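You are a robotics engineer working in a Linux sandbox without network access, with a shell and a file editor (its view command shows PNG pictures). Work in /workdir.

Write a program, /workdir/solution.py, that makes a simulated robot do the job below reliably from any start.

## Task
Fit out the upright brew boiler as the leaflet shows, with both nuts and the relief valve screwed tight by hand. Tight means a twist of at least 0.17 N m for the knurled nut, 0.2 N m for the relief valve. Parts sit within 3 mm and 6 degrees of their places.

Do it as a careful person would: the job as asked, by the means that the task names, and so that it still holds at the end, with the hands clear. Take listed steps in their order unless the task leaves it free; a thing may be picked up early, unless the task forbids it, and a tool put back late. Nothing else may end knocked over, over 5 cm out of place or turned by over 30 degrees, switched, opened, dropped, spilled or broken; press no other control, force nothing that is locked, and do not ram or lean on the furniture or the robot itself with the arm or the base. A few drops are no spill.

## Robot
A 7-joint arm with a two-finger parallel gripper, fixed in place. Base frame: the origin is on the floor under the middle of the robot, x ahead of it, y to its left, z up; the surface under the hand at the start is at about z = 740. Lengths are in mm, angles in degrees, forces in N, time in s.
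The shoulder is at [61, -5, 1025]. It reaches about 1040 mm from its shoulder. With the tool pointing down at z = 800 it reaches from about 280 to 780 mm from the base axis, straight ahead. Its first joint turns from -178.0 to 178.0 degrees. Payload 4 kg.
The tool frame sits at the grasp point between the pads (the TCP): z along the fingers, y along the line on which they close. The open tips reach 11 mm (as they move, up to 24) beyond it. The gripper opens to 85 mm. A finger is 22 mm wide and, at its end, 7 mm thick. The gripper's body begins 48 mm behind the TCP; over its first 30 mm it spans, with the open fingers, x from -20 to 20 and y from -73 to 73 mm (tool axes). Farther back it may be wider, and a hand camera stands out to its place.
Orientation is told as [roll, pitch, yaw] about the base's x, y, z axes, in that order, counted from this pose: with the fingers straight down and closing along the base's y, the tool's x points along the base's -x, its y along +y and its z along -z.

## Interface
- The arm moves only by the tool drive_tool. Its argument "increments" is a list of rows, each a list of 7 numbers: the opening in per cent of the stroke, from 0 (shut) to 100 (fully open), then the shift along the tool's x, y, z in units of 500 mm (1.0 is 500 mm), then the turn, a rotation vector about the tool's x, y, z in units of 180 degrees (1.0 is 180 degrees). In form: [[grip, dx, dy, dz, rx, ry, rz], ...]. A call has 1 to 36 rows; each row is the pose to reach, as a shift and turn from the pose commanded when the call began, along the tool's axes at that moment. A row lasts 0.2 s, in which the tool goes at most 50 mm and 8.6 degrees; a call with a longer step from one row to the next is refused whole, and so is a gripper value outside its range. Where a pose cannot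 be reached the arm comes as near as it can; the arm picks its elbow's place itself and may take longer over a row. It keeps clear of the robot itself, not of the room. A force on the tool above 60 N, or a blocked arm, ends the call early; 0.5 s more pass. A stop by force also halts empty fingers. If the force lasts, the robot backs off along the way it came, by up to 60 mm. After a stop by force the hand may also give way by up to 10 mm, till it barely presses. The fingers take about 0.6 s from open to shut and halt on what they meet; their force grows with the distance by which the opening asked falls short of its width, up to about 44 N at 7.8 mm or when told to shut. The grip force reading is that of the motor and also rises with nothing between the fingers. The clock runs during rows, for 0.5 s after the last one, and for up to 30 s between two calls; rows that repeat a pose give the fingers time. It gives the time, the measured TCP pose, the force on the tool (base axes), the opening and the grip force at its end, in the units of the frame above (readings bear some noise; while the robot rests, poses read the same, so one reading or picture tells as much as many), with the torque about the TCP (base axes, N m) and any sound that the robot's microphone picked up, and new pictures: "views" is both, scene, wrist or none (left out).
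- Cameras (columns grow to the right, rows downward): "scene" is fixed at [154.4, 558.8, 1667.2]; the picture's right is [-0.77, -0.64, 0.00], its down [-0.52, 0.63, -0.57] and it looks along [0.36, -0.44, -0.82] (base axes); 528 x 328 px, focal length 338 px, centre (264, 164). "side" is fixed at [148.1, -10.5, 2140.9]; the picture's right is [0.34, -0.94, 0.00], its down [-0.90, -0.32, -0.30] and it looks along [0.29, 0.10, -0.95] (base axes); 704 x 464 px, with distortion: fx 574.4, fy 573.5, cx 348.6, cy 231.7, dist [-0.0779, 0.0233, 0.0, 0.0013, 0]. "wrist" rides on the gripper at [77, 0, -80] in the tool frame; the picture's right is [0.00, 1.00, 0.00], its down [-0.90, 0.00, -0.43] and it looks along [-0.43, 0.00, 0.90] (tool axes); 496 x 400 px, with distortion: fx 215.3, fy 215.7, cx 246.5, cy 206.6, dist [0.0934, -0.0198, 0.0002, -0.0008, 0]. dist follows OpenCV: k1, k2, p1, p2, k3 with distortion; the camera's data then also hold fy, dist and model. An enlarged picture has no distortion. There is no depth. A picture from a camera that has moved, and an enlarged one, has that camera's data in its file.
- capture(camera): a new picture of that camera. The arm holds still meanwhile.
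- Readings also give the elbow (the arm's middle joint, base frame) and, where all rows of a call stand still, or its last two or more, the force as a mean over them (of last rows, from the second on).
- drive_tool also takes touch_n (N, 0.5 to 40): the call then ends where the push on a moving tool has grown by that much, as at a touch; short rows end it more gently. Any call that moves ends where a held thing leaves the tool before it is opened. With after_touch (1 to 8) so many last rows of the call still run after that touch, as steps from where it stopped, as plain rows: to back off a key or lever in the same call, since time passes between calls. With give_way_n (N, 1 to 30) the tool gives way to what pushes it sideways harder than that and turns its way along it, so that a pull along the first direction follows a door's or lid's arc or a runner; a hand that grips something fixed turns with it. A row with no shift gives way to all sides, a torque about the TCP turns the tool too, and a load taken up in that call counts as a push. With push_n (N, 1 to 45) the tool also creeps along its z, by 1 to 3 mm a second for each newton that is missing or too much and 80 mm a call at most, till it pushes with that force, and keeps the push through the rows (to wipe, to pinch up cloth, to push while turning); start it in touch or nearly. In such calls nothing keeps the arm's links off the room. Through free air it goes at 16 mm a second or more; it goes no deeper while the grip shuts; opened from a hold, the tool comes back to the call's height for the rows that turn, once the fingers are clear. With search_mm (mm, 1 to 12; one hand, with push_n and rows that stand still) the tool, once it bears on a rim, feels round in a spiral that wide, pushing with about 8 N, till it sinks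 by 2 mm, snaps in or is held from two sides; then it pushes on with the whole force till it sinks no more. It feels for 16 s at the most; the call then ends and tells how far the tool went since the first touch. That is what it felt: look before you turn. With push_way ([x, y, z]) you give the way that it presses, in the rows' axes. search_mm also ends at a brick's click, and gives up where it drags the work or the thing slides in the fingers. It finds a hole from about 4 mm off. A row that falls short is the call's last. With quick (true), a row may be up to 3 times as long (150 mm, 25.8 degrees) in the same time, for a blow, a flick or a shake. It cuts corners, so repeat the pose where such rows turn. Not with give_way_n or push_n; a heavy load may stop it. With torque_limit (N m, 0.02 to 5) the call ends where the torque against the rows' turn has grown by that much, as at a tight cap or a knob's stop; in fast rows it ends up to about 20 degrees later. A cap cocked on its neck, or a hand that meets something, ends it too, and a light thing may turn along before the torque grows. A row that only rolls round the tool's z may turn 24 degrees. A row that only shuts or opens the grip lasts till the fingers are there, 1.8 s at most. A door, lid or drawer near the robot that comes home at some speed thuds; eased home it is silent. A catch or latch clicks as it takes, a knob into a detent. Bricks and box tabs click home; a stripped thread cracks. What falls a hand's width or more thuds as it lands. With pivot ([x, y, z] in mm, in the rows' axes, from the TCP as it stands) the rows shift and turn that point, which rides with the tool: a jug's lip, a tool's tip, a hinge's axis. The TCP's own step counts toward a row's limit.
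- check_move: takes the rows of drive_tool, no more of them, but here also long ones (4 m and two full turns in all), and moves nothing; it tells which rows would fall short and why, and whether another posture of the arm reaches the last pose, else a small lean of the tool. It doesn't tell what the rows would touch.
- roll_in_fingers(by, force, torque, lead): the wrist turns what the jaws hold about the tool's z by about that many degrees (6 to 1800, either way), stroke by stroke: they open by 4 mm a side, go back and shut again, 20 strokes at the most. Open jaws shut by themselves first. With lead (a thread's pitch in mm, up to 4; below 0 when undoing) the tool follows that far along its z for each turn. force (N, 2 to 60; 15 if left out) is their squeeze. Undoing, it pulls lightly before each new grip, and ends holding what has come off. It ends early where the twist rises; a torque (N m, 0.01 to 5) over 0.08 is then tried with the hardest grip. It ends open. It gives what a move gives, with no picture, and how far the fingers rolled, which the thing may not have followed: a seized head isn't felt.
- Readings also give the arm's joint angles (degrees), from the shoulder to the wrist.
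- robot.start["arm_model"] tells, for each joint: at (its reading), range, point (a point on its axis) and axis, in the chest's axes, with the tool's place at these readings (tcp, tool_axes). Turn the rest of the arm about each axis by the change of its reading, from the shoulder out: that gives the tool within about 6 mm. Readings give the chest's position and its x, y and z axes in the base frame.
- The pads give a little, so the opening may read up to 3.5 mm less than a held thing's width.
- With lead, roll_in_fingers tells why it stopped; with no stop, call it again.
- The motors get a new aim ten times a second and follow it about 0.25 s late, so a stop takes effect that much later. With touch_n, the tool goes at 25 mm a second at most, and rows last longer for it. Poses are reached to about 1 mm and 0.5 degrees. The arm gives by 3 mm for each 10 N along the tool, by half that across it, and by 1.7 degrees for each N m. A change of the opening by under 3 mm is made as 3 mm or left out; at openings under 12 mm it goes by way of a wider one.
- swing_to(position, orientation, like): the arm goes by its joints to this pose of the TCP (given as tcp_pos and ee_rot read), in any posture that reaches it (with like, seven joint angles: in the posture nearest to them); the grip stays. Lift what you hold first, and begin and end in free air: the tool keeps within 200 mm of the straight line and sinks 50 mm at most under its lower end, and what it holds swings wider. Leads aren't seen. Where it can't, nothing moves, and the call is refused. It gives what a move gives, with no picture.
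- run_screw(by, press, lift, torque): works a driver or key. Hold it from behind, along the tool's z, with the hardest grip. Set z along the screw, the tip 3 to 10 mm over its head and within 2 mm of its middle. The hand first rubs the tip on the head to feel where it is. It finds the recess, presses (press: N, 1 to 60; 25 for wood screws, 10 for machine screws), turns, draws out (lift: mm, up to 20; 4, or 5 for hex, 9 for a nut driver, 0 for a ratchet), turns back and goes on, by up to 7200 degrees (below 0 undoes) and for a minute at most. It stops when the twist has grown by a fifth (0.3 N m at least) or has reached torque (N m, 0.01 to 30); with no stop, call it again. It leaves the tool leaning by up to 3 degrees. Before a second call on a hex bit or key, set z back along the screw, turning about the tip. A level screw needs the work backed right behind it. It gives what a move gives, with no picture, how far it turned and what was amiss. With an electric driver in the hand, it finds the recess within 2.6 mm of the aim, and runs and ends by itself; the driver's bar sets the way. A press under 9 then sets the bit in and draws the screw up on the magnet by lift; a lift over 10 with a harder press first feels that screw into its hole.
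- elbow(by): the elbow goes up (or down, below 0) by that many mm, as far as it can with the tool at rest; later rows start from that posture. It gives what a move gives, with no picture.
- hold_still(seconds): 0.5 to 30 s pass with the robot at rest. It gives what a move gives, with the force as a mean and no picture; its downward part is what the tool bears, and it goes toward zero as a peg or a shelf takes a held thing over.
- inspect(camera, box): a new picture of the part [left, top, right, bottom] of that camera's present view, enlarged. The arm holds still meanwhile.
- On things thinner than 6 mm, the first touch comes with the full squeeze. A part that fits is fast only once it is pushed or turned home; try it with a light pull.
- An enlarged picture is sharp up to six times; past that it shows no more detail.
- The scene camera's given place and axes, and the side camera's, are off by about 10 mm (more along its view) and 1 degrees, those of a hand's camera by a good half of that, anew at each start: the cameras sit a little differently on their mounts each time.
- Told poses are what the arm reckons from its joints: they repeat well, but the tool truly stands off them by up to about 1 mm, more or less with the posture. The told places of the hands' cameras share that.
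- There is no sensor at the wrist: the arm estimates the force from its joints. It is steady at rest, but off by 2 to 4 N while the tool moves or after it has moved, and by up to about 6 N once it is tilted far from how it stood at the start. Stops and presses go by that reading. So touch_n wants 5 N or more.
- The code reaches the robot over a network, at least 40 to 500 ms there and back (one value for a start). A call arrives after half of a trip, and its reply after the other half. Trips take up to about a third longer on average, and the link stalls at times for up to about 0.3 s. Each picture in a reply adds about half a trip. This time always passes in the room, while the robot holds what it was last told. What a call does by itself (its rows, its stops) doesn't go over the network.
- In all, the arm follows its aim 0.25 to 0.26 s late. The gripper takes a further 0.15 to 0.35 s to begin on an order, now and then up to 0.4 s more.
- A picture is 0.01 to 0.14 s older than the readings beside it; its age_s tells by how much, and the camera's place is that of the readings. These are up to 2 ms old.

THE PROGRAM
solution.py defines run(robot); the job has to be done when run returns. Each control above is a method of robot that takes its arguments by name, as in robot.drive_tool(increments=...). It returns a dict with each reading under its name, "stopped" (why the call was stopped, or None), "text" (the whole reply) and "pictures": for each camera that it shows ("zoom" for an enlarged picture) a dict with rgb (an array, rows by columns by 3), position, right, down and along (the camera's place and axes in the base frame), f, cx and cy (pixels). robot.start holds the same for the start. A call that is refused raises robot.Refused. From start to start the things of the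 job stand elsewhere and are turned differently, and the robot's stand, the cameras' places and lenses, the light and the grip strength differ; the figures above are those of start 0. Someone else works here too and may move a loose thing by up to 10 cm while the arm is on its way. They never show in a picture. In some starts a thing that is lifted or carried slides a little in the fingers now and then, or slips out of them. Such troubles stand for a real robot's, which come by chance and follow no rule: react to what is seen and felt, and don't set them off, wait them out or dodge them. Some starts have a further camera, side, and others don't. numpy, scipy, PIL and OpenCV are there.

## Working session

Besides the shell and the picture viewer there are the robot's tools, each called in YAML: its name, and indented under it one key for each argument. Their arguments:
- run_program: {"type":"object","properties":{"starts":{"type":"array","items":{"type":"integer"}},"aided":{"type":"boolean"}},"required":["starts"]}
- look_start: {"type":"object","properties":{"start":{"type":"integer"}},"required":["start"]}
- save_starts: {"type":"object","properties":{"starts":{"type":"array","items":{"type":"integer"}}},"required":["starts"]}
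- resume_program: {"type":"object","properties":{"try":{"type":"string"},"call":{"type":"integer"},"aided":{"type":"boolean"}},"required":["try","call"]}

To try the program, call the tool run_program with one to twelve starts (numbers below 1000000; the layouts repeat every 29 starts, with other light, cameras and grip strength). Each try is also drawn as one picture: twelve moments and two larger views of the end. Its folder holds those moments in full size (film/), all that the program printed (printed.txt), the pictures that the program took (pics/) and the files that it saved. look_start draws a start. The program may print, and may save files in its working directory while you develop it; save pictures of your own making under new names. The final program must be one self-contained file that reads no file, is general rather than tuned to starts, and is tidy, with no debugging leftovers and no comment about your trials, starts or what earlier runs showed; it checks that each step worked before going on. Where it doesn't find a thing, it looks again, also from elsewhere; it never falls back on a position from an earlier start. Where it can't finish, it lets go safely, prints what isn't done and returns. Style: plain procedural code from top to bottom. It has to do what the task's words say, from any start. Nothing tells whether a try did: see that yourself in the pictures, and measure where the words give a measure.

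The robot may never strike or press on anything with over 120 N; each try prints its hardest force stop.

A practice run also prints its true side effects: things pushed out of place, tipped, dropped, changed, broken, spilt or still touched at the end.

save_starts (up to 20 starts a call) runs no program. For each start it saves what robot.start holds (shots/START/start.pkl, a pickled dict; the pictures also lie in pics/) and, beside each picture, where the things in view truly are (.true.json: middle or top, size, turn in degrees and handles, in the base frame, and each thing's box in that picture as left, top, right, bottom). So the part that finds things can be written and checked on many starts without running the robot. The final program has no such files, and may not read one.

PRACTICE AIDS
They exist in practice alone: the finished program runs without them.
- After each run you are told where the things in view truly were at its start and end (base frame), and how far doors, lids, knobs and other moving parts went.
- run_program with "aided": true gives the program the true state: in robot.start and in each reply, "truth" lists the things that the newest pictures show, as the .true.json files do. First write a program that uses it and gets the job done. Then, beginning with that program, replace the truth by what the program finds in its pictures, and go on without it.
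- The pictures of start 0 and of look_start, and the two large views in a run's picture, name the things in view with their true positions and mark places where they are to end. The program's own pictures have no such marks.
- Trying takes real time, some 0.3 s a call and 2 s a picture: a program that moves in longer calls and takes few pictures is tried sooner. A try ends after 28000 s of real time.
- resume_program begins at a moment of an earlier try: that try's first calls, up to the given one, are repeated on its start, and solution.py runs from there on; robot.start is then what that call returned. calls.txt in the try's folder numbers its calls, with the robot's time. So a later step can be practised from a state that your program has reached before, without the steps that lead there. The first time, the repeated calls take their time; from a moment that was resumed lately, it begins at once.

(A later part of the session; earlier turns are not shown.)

```bash
cd /workdir; for s in 4 6; do echo == $s; grep -n -B9 "PRINT T" runs/037_start$s/log.txt | cut -c1-260; done
```

```text
== 4
138- 168.6 #93 < plan_grasp copper washer parking None slant 22 goal [ 435.3 -329.7  767.4] spare 7 flat 1 cpu 1.3
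139- 168.6 #93 > pick copper washer
140- 168.6 #94   . drive n=1 g=31.0  -> [414.0, -349.2, 830.5] [-0.2, 22.0, -135.2] gap 31.3 F [-1.5, -0.6, 0.8] T [-0.15, -0.22, -0.15] q [-63  43  -9  91 -20  52 114]  
141- 171.4 #95   . drive n=3 g=31.0  -> [428.0, -337.0, 791.3] [-0.3, 22.0, -138.4] gap 31.3 F [-1.4, -0.4, 1.4] T [-0.15, -0.14, -0.01] q [-62  46  -9  94 -22  45 113]  
142- 172.8 #96   . drive n=2 g=31.0  -> [429.8, -334.5, 784.6] [0.4, 21.6, -138.1] gap 31.3 F [-2.2, 0.0, 0.0] T [-0.06, -0.35, -0.21] q [-62  46 -10  95 -22  43 113]  
143- 174.6 #97   . drive n=14 g=31.0 {'touch_n': 8} -> [435.7, -329.0, 765.9] [0.2, 22.1, -138.2] gap 31.3 F [-2.2, -0.9, 1.1] T [0.18, -0.2, -0.03] q [-61  49 -10  96 -22  40 114] stopped in row 14: the force on the tool changed by as much as was asked; the c
144- 178.2 #98   . drive n=1 g=31.0  -> [435.8, -329.1, 765.8] [0.2, 22.1, -138.2] gap 31.6 F [-2.0, -0.6, 3.0] T [0.21, -0.16, -0.04] q [-61  49 -10  96 -22  40 114]  
145- 179.0 #99   . drive n=1 g=21.0  -> [435.7, -329.2, 766.4] [0.1, 22.1, -138.2] gap 23.2 F [-2.6, 0.2, 5.5] T [0.02, -0.23, -0.03] q [-61  49 -10  96 -22  41 114]  
146- 180.0 #100   . drive n=3 g=21.0  -> [434.9, -329.1, 784.5] [-0.3, 22.1, -138.3] gap 21.5 F [-1.8, -0.4, -0.5] T [0.08, -0.3, -0.17] q [-61  47 -10  95 -22  43 112] stopped in row 2: the held thing left the tool; the commanded pose is now the measured one 
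147: 180.8 #100 PRINT T the part left the fingers
--
226- 262.3 #147 < locate copper washer [ 474.6 -239.9  741.1] yaw -8.1 tilt 0.0 sure 0.72 truth [([475.0, -239.0, 741.0], 26.0, 0)] cpu 0.1
227- 262.3 #147 < plan_grasp copper washer parking None slant 22 goal [ 475.2 -238.4  767.4] spare 7 flat 1 cpu 1.4
228- 262.3 #147 > pick copper washer
229- 262.3 #148   . drive n=1 g=31.0  -> [462.3, -263.9, 830.9] [-0.2, 22.3, -119.9] gap 31.3 F [-1.3, -1.9, -0.5] T [0.26, -0.4, -0.11] q [-58  44 -18  93 -12  52 112]  
230- 265.2 #149   . drive n=3 g=31.0  -> [471.0, -247.2, 791.8] [-0.2, 21.8, -113.6] gap 31.3 F [-0.7, -0.7, 1.5] T [0.01, -0.17, -0.14] q [-56  48 -19  93  -9  49 115]  
231- 266.5 #150   . drive n=2 g=31.0  -> [472.7, -244.6, 784.2] [0.3, 21.9, -112.9] gap 31.3 F [-0.8, -1.4, 1.2] T [0.1, -0.18, -0.12] q [-56  49 -19  93  -9  47 115]  
232- 267.6 #151   . drive n=14 g=31.0 {'touch_n': 8} -> [474.8, -239.3, 765.6] [-0.3, 21.9, -113.1] gap 31.3 F [-2.0, -0.4, 1.8] T [-0.12, -0.35, -0.09] q [-55  51 -19  93  -8  45 115] stopped in row 14: the force on the tool changed by as much as was asked; t
233- 271.2 #152   . drive n=1 g=31.0  -> [474.9, -239.3, 765.6] [-0.2, 21.9, -113.1] gap 31.3 F [-2.1, -0.1, 3.3] T [-0.12, -0.36, -0.08] q [-55  51 -19  93  -8  45 115]  
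234- 272.0 #153   . drive n=1 g=21.0  -> [475.5, -239.7, 768.3] [0.1, 22.2, -112.9] gap 20.9 F [-1.4, -1.7, 0.7] T [0.32, -0.2, -0.19] q [-55  51 -19  93  -9  45 115] stopped in row 1: the held thing left the tool; the commanded pose is now the measured one 
235: 273.8 #153 PRINT T stopped in row 1: the held thing left the tool; the commanded pose is now the measured one
--
289- 321.7 #180 < locate copper washer [ 475.2 -238.1  741.1] yaw 4.7 tilt 0.0 sure 0.72 truth [([474.0, -237.0, 741.0], 27.0, 0)] cpu 0.2
290- 321.7 #180 < plan_grasp copper washer parking None slant 22 goal [ 475.2 -239.5  767.4] spare 7 flat 1 cpu 1.5
291- 321.7 #180 > pick copper washer
292- 321.7 #181   . drive n=1 g=31.0  -> [473.4, -236.5, 840.8] [-1.0, 1.5, 102.5] gap 31.6 F [-1.8, -1.5, 0.3] T [0.19, -0.36, -0.17] q [-34  35  -6  99   6  44 -53]  
293- 325.1 #182   . drive n=6 g=31.0  -> [474.7, -229.8, 791.3] [0.0, 21.9, 94.7] gap 31.6 F [-0.6, -0.6, 1.1] T [0.06, -0.19, -0.12] q [ -4  40  17 112  24  24 -90]  
294- 326.9 #183   . drive n=2 g=31.0  -> [474.0, -233.1, 783.8] [0.0, 21.9, 94.7] gap 31.6 F [-0.3, -0.5, 0.6] T [0.08, -0.17, -0.07] q [ -4  41  18 112  24  22 -90]  
295- 327.9 #184   . drive n=13 g=31.0 {'touch_n': 8} -> [476.1, -239.4, 766.0] [0.0, 21.8, 94.7] gap 31.6 F [-0.6, 0.4, 0.8] T [-0.01, -0.21, 0.04] q [ -5  43  18 111  24  20 -90] stopped in row 13: the force on the tool changed by as much as was asked; the co
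296- 331.2 #185   . drive n=1 g=31.0  -> [476.1, -239.5, 766.0] [-0.1, 21.9, 94.7] gap 31.6 F [-0.8, 0.3, 2.7] T [-0.02, -0.2, 0.01] q [ -5  43  18 111  24  20 -90]  
297- 332.1 #186   . drive n=1 g=21.0  -> [476.6, -238.7, 768.4] [-0.4, 21.9, 94.7] gap 21.2 F [0.0, -1.1, 0.8] T [0.14, -0.13, -0.18] q [ -4  43  18 112  24  20 -90] stopped in row 1: the held thing left the tool; the commanded pose is now the measured one 
298: 334.4 #186 PRINT T stopped in row 1: the held thing left the tool; the commanded pose is now the measured one
--
375- 426.1 #232 < locate copper washer [610.  431.  749.1] yaw 105.3 tilt 0.0 sure 0.64 truth [([609.0, 431.0, 749.0], -108.0, 0)] cpu 0.1
376- 426.1 #232 < plan_grasp copper washer parking None slant 22 goal [609.2 432.2 775.4] spare 7 flat 1 cpu 2.7
377- 426.1 #232 > pick copper washer
378- 426.1 #233   . drive n=1 g=31.0  -> [619.9, 409.9, 838.9] [-0.2, 22.1, -60.0] gap 31.3 F [-1.1, -0.8, 0.8] T [-0.02, -0.4, -0.31] q [ 17  71 -40  35  15  79  85]  
379- 430.3 #234   . drive n=3 g=31.0  -> [614.1, 423.8, 799.0] [0.3, 21.9, -59.8] gap 31.3 F [-0.4, 0.0, 1.0] T [0.05, -0.14, -0.17] q [ 18  73 -39  38  16  73  85]  
380- 431.7 #235   . drive n=2 g=31.0  -> [612.1, 426.2, 792.0] [-0.2, 22.0, -59.6] gap 31.3 F [-1.1, -1.6, -0.5] T [0.31, -0.17, -0.32] q [ 18  74 -39  37  16  74  85]  
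381- 432.7 #236   . drive n=13 g=31.0 {'touch_n': 8} -> [610.2, 432.8, 773.9] [0.0, 22.1, -59.5] gap 31.6 F [-1.7, -0.7, 6.1] T [0.0, -0.17, -0.2] q [ 19  75 -38  37  16  72  85]  
382- 435.9 #237   . drive n=1 g=21.0  -> [611.1, 432.7, 774.2] [0.5, 22.2, -59.4] gap 23.5 F [-0.7, -1.2, 5.5] T [0.03, 0.0, -0.17] q [ 19  75 -39  38  16  71  85]  
383- 437.1 #238   . drive n=3 g=21.0  -> [609.4, 432.2, 791.6] [0.2, 22.2, -59.5] gap 24.9 F [0.4, -1.5, -0.4] T [0.16, 0.04, -0.24] q [ 19  73 -39  38  15  73  85] stopped in row 3: the held thing left the tool; the commanded pose is now the measured one 
384: 438.2 #238 PRINT T stopped in row 3: the held thing left the tool; the commanded pose is now the measured one
--
444- 503.7 #269   . drive n=2 g=31.0  -> [606.4, 432.3, 792.3] [0.1, 22.2, -172.9] gap 31.3 F [-1.5, 0.7, -1.3] T [-0.08, -0.36, -0.24] q [ 42  56  -5  71  28  39 -56]  
445- 504.7 #270   . drive n=14 g=31.0 {'touch_n': 8} -> [613.5, 432.5, 774.2] [0.0, 22.1, -172.9] gap 31.3 F [-0.6, -1.1, 0.6] T [0.09, -0.21, -0.11] q [ 42  58  -4  70  28  38 -56] stopped in row 14: the force on the tool changed by as much as was asked; the 
446- 508.3 #271   . drive n=1 g=31.0  -> [613.6, 432.6, 774.2] [0.0, 22.2, -172.9] gap 31.3 F [-1.0, -1.6, 2.5] T [0.1, -0.18, -0.07] q [ 42  58  -4  70  28  38 -56]  
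447- 509.1 #272   . drive n=1 g=21.0  -> [613.4, 434.0, 775.1] [0.1, 21.9, -173.1] gap 23.5 F [-1.2, -0.5, 1.8] T [0.12, -0.2, -0.01] q [ 42  58  -4  69  27  39 -56]  
448- 510.1 #273   . drive n=3 g=21.0  -> [613.0, 432.7, 808.3] [0.2, 21.9, -173.1] gap 23.5 F [-0.2, -1.8, 0.2] T [0.3, -0.2, 0.02] q [ 41  55  -5  68  26  42 -54]  
449- 511.4 #274 . drive n=3 g=21.0  -> [612.9, 432.4, 838.3] [0.1, 21.9, -173.1] gap 23.5 F [-1.2, -1.2, 0.3] T [0.0, -0.13, -0.08] q [ 41  53  -6  67  26  45 -52]  
450- 512.6 #275 snap 81
451- 512.6 #275 held moved True [-1.1  0.5  2.2] [-0. -0.  0.] world [610.8 432.  810.8] yaw 171.6 tilt 0.4 truth [([610.0, 433.0, 812.0], -112.0, 0)]
452- 512.6 #276 . drive n=19 g=21.0  -> [601.0, 424.1, 814.7] [11.3, 7.5, -125.6] gap 20.9 F [-1.3, -0.9, -0.8] T [0.04, -0.21, -0.11] q [ 34  59 -19  59  31  58  -5] stopped in row 8: the held thing left the tool; the commanded pose is now the measured one 
453: 515.5 #276 PRINT T the part left the fingers
== 6
111- 132.4 #73 < plan_grasp copper washer parking None slant 22 goal [552.5 271.8 775.4] spare 7 flat 1 cpu 3.6
112- 132.4 #73 > pick copper washer
113- 132.4 #74   . drive n=1 g=31.0  -> [571.4, 239.3, 838.8] [-0.1, 22.3, -60.0] gap 30.8 F [0.4, 0.2, -1.0] T [0.02, -0.01, -0.26] q [ 12  50  -4  73 -20  65 116]  
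114- 137.7 #75   . drive n=3 g=31.0  -> [557.4, 262.8, 799.8] [-0.1, 21.9, -60.5] gap 30.8 F [-0.1, 0.6, 0.6] T [-0.2, -0.12, -0.14] q [ 14  52  -5  76 -21  58 115]  
115- 139.0 #76   . drive n=2 g=31.0  -> [555.9, 266.1, 792.8] [-0.1, 21.9, -60.0] gap 30.8 F [-0.1, -1.1, 0.5] T [0.16, -0.07, -0.14] q [ 14  53  -5  76 -21  58 115]  
116- 140.1 #77   . drive n=14 g=31.0 {'touch_n': 8} -> [552.8, 272.2, 773.9] [-0.1, 21.9, -60.5] gap 30.8 F [-0.6, -0.1, 1.8] T [-0.08, -0.12, -0.1] q [ 14  54  -5  77 -21  55 115] stopped in row 14: the force on the tool changed by as much as was asked; the c
117- 143.7 #78   . drive n=1 g=31.0  -> [552.8, 272.5, 773.8] [0.0, 21.9, -60.5] gap 30.8 F [-0.8, 0.4, 3.1] T [-0.07, -0.12, -0.09] q [ 14  54  -5  77 -21  55 115]  
118- 144.6 #79   . drive n=1 g=21.0  -> [553.3, 271.9, 774.3] [0.3, 21.8, -60.4] gap 23.6 F [-0.7, 0.9, 4.5] T [-0.1, -0.16, -0.22] q [ 14  54  -5  78 -21  54 115]  
119- 145.7 #80   . drive n=3 g=21.0  -> [552.8, 271.0, 795.9] [0.1, 22.2, -60.6] gap 20.4 F [-0.6, -1.1, 0.0] T [0.14, -0.06, -0.39] q [ 14  52  -6  77 -21  57 114] stopped in row 3: the held thing left the tool; the commanded pose is now the measured one 
120: 146.6 #80 PRINT T the part left the fingers
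--
188- 229.2 #120 . drive n=5 g=21.0  -> [551.7, 292.3, 792.3] [-0.2, 0.1, -59.4] gap 23.6 F [-0.4, 1.0, 0.7] T [-0.1, -0.21, -0.11] q [ 22  52 -16  77  15  54  79]  
189- 230.9 #121 . drive n=1 g=40.0  -> [551.7, 292.3, 792.3] [-0.2, 0.1, -59.4] gap 40.4 F [-0.4, 1.0, 0.7] T [-0.12, -0.21, -0.11] q [ 22  52 -16  77  15  54  79]  
190- 232.0 #122 . drive n=4 g=40.0  -> [552.4, 292.1, 842.1] [-0.1, 0.1, -59.4] gap 40.4 F [-0.5, -0.3, -0.8] T [0.11, -0.06, -0.06] q [ 22  48 -17  74  14  60  80]  
191- 233.4 #122 < plan_grasp copper washer parking None slant 22 goal [551.3 293.8 775.4] spare 7 flat 1 cpu 4.2
192- 233.4 #123 . drive n=5 g=40.0  -> [611.4, 187.7, 805.5] [-0.2, 22.2, -60.0] gap 40.4 F [-0.4, 0.9, 1.1] T [-0.2, -0.16, -0.27] q [ -4  60 -27  65   2  66 107]  
193- 239.4 #124 snap 37
194- 239.4 #125 . drive n=4 g=40.0  -> [570.3, 261.6, 838.9] [0.0, 22.0, -60.4] gap 40.4 F [-1.0, 0.5, -0.1] T [-0.03, -0.3, -0.28] q [  2  54 -28  71   0  62  99]  
195- 241.1 #126 snap 38
196- 241.1 #126 < locate copper washer [556.8 282.8 741.1] yaw -3.8 tilt 0.0 sure 0.16 truth [([559.0, 280.0, 749.0], 156.0, 0)] cpu 0.1
197: 241.1 #126 PRINT T the copper washer is no longer where it was
--
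273- 336.6 #171 < plan_grasp copper washer parking None slant 22 goal [537.2 271.5 775.4] spare 7 flat 1 cpu 3.6
274- 336.6 #171 > pick copper washer
275- 336.6 #172   . drive n=1 g=31.0  -> [556.6, 256.2, 839.6] [0.3, 21.8, -45.0] gap 31.2 F [-1.5, 0.4, 0.4] T [-0.02, -0.25, -0.16] q [  9  53 -16  68  -8  70 118]  
276- 341.9 #173   . drive n=3 g=31.0  -> [543.6, 264.3, 799.1] [0.0, 22.0, -46.6] gap 31.2 F [-0.5, 0.8, -0.5] T [-0.1, 0.0, -0.18] q [ 10  55 -16  73  -8  63 118]  
277- 343.2 #174   . drive n=2 g=31.0  -> [542.0, 267.0, 792.5] [0.1, 21.9, -47.1] gap 31.2 F [-0.3, -0.3, -1.3] T [0.12, -0.07, -0.18] q [ 10  55 -16  73  -8  61 117]  
278- 344.3 #175   . drive n=14 g=31.0 {'touch_n': 8} -> [537.3, 271.6, 773.7] [0.0, 21.9, -46.6] gap 31.2 F [-0.7, 0.7, 1.0] T [-0.21, -0.2, -0.13] q [ 10  57 -16  74  -8  59 118] stopped in row 14: the force on the tool changed by as much as was asked; the co
279- 348.0 #176   . drive n=1 g=31.0  -> [537.4, 271.7, 773.7] [0.1, 21.9, -46.6] gap 31.6 F [-0.8, 0.6, 2.8] T [-0.21, -0.18, -0.13] q [ 10  57 -16  74  -8  59 118]  
280- 348.8 #177   . drive n=1 g=21.0  -> [538.1, 271.1, 774.3] [0.1, 22.3, -46.7] gap 23.6 F [0.2, 0.2, 4.1] T [-0.11, -0.25, -0.26] q [ 10  57 -16  74  -8  59 118]  
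281- 350.3 #178   . drive n=3 g=21.0  -> [537.3, 271.3, 796.4] [-0.2, 22.3, -46.7] gap 21.6 F [-0.2, 0.3, -0.3] T [-0.07, 0.2, -0.34] q [ 10  55 -17  73  -8  62 117] stopped in row 3: the held thing left the tool; the commanded pose is now the measured one 
282: 351.3 #178 PRINT T the part left the fingers
--
335- 407.4 #205 < plan_grasp copper washer parking None slant 22 goal [537.9 268.  775.4] spare 7 flat 1 cpu 4.0
336- 407.4 #205 > pick copper washer
337- 407.4 #206   . drive n=1 g=31.0  -> [528.2, 304.5, 839.7] [0.0, 22.2, 105.1] gap 30.8 F [-1.2, -0.1, 0.6] T [0.08, -0.22, 0.18] q [  54   53   21   68    4   70 -116]  
338- 413.2 #207   . drive n=3 g=31.0  -> [533.9, 276.9, 799.1] [-0.1, 21.6, 110.4] gap 30.8 F [-0.1, -1.8, 0.8] T [0.26, -0.24, 0.09] q [  52   53   20   77    6   59 -111]  
339- 414.5 #208   . drive n=2 g=31.0  -> [535.9, 274.4, 792.4] [0.1, 22.1, 110.9] gap 30.8 F [-1.2, -0.6, 1.6] T [0.11, -0.29, 0.19] q [  52   54   20   77    6   58 -111]  
340- 415.6 #209   . drive n=14 g=31.0 {'touch_n': 8} -> [538.0, 267.9, 773.7] [0.1, 22.1, 110.4] gap 30.8 F [-1.8, -1.2, 2.0] T [0.12, -0.26, 0.34] q [  51   55   19   78    6   56 -112] stopped in row 14: the force on the tool changed by as much as was asked;
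341- 419.4 #210   . drive n=1 g=31.0  -> [538.4, 268.1, 773.7] [0.0, 22.1, 110.4] gap 30.8 F [-1.6, -1.3, 3.5] T [0.12, -0.27, 0.34] q [  51   55   19   78    6   56 -112]  
342- 420.2 #211   . drive n=1 g=21.0  -> [538.1, 268.4, 774.2] [0.0, 22.1, 110.4] gap 24.0 F [-1.6, -1.8, 5.1] T [0.1, -0.13, 0.25] q [  51   55   19   78    6   56 -112]  
343- 421.3 #212   . drive n=3 g=21.0  -> [537.7, 268.0, 808.0] [0.0, 22.1, 110.4] gap 18.0 F [0.0, -0.4, 0.2] T [-0.03, -0.08, -0.16] q [  51   52   19   77    7   60 -111]  
344: 422.6 #212 PRINT T the part left the fingers
--
396- 481.2 #239 < locate copper washer [529.8 267.  749.1] yaw -3.0 tilt 0.0 sure 0.77 truth [([530.0, 267.0, 749.0], -37.0, 0)] cpu 0.2
397- 481.2 #239 < plan_grasp copper washer parking None slant 22 goal [530.4 265.8 775.4] spare 7 flat 1 cpu 3.4
398- 481.2 #239 > pick copper washer
399- 481.2 #240   . drive n=1 g=31.0  -> [516.8, 300.8, 839.7] [-0.1, 22.2, 110.2] gap 30.8 F [-0.9, 0.6, -1.0] T [-0.3, -0.22, -0.02] q [  44   50   -1   73   23   68 -125]  
400- 486.8 #241   . drive n=3 g=31.0  -> [525.1, 274.6, 799.0] [0.1, 21.6, 116.9] gap 30.8 F [-0.2, -0.2, 0.3] T [-0.08, -0.15, 0.08] q [  42   50   -1   81   26   58 -121]  
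401- 488.1 #242   . drive n=2 g=31.0  -> [527.8, 271.9, 792.6] [-0.1, 22.1, 117.3] gap 30.8 F [0.3, 0.1, 1.4] T [-0.05, -0.09, 0.08] q [  42   51   -1   82   26   56 -121]  
402- 489.1 #243   . drive n=14 g=31.0 {'touch_n': 8} -> [530.2, 265.9, 773.8] [-0.1, 22.0, 116.9] gap 30.8 F [-1.9, -1.4, 1.4] T [0.11, -0.3, 0.28] q [  41   52    0   82   27   54 -122] stopped in row 14: the force on the tool changed by as much as was asked;
403- 492.8 #244   . drive n=1 g=31.0  -> [530.4, 266.0, 773.8] [-0.1, 22.0, 116.9] gap 30.8 F [-1.8, -1.5, 3.2] T [0.09, -0.3, 0.29] q [  41   52    0   82   27   54 -122]  
404- 493.7 #245   . drive n=1 g=21.0  -> [531.8, 267.7, 776.1] [-0.2, 22.2, 116.9] gap 20.8 F [-0.2, -1.1, 2.4] T [0.12, -0.37, 0.08] q [  42   52    0   82   26   55 -122] stopped in row 1: the held thing left the tool; the commanded pose is now the measured 
405: 495.7 #245 PRINT T stopped in row 1: the held thing left the tool; the commanded pose is now the measured one
```

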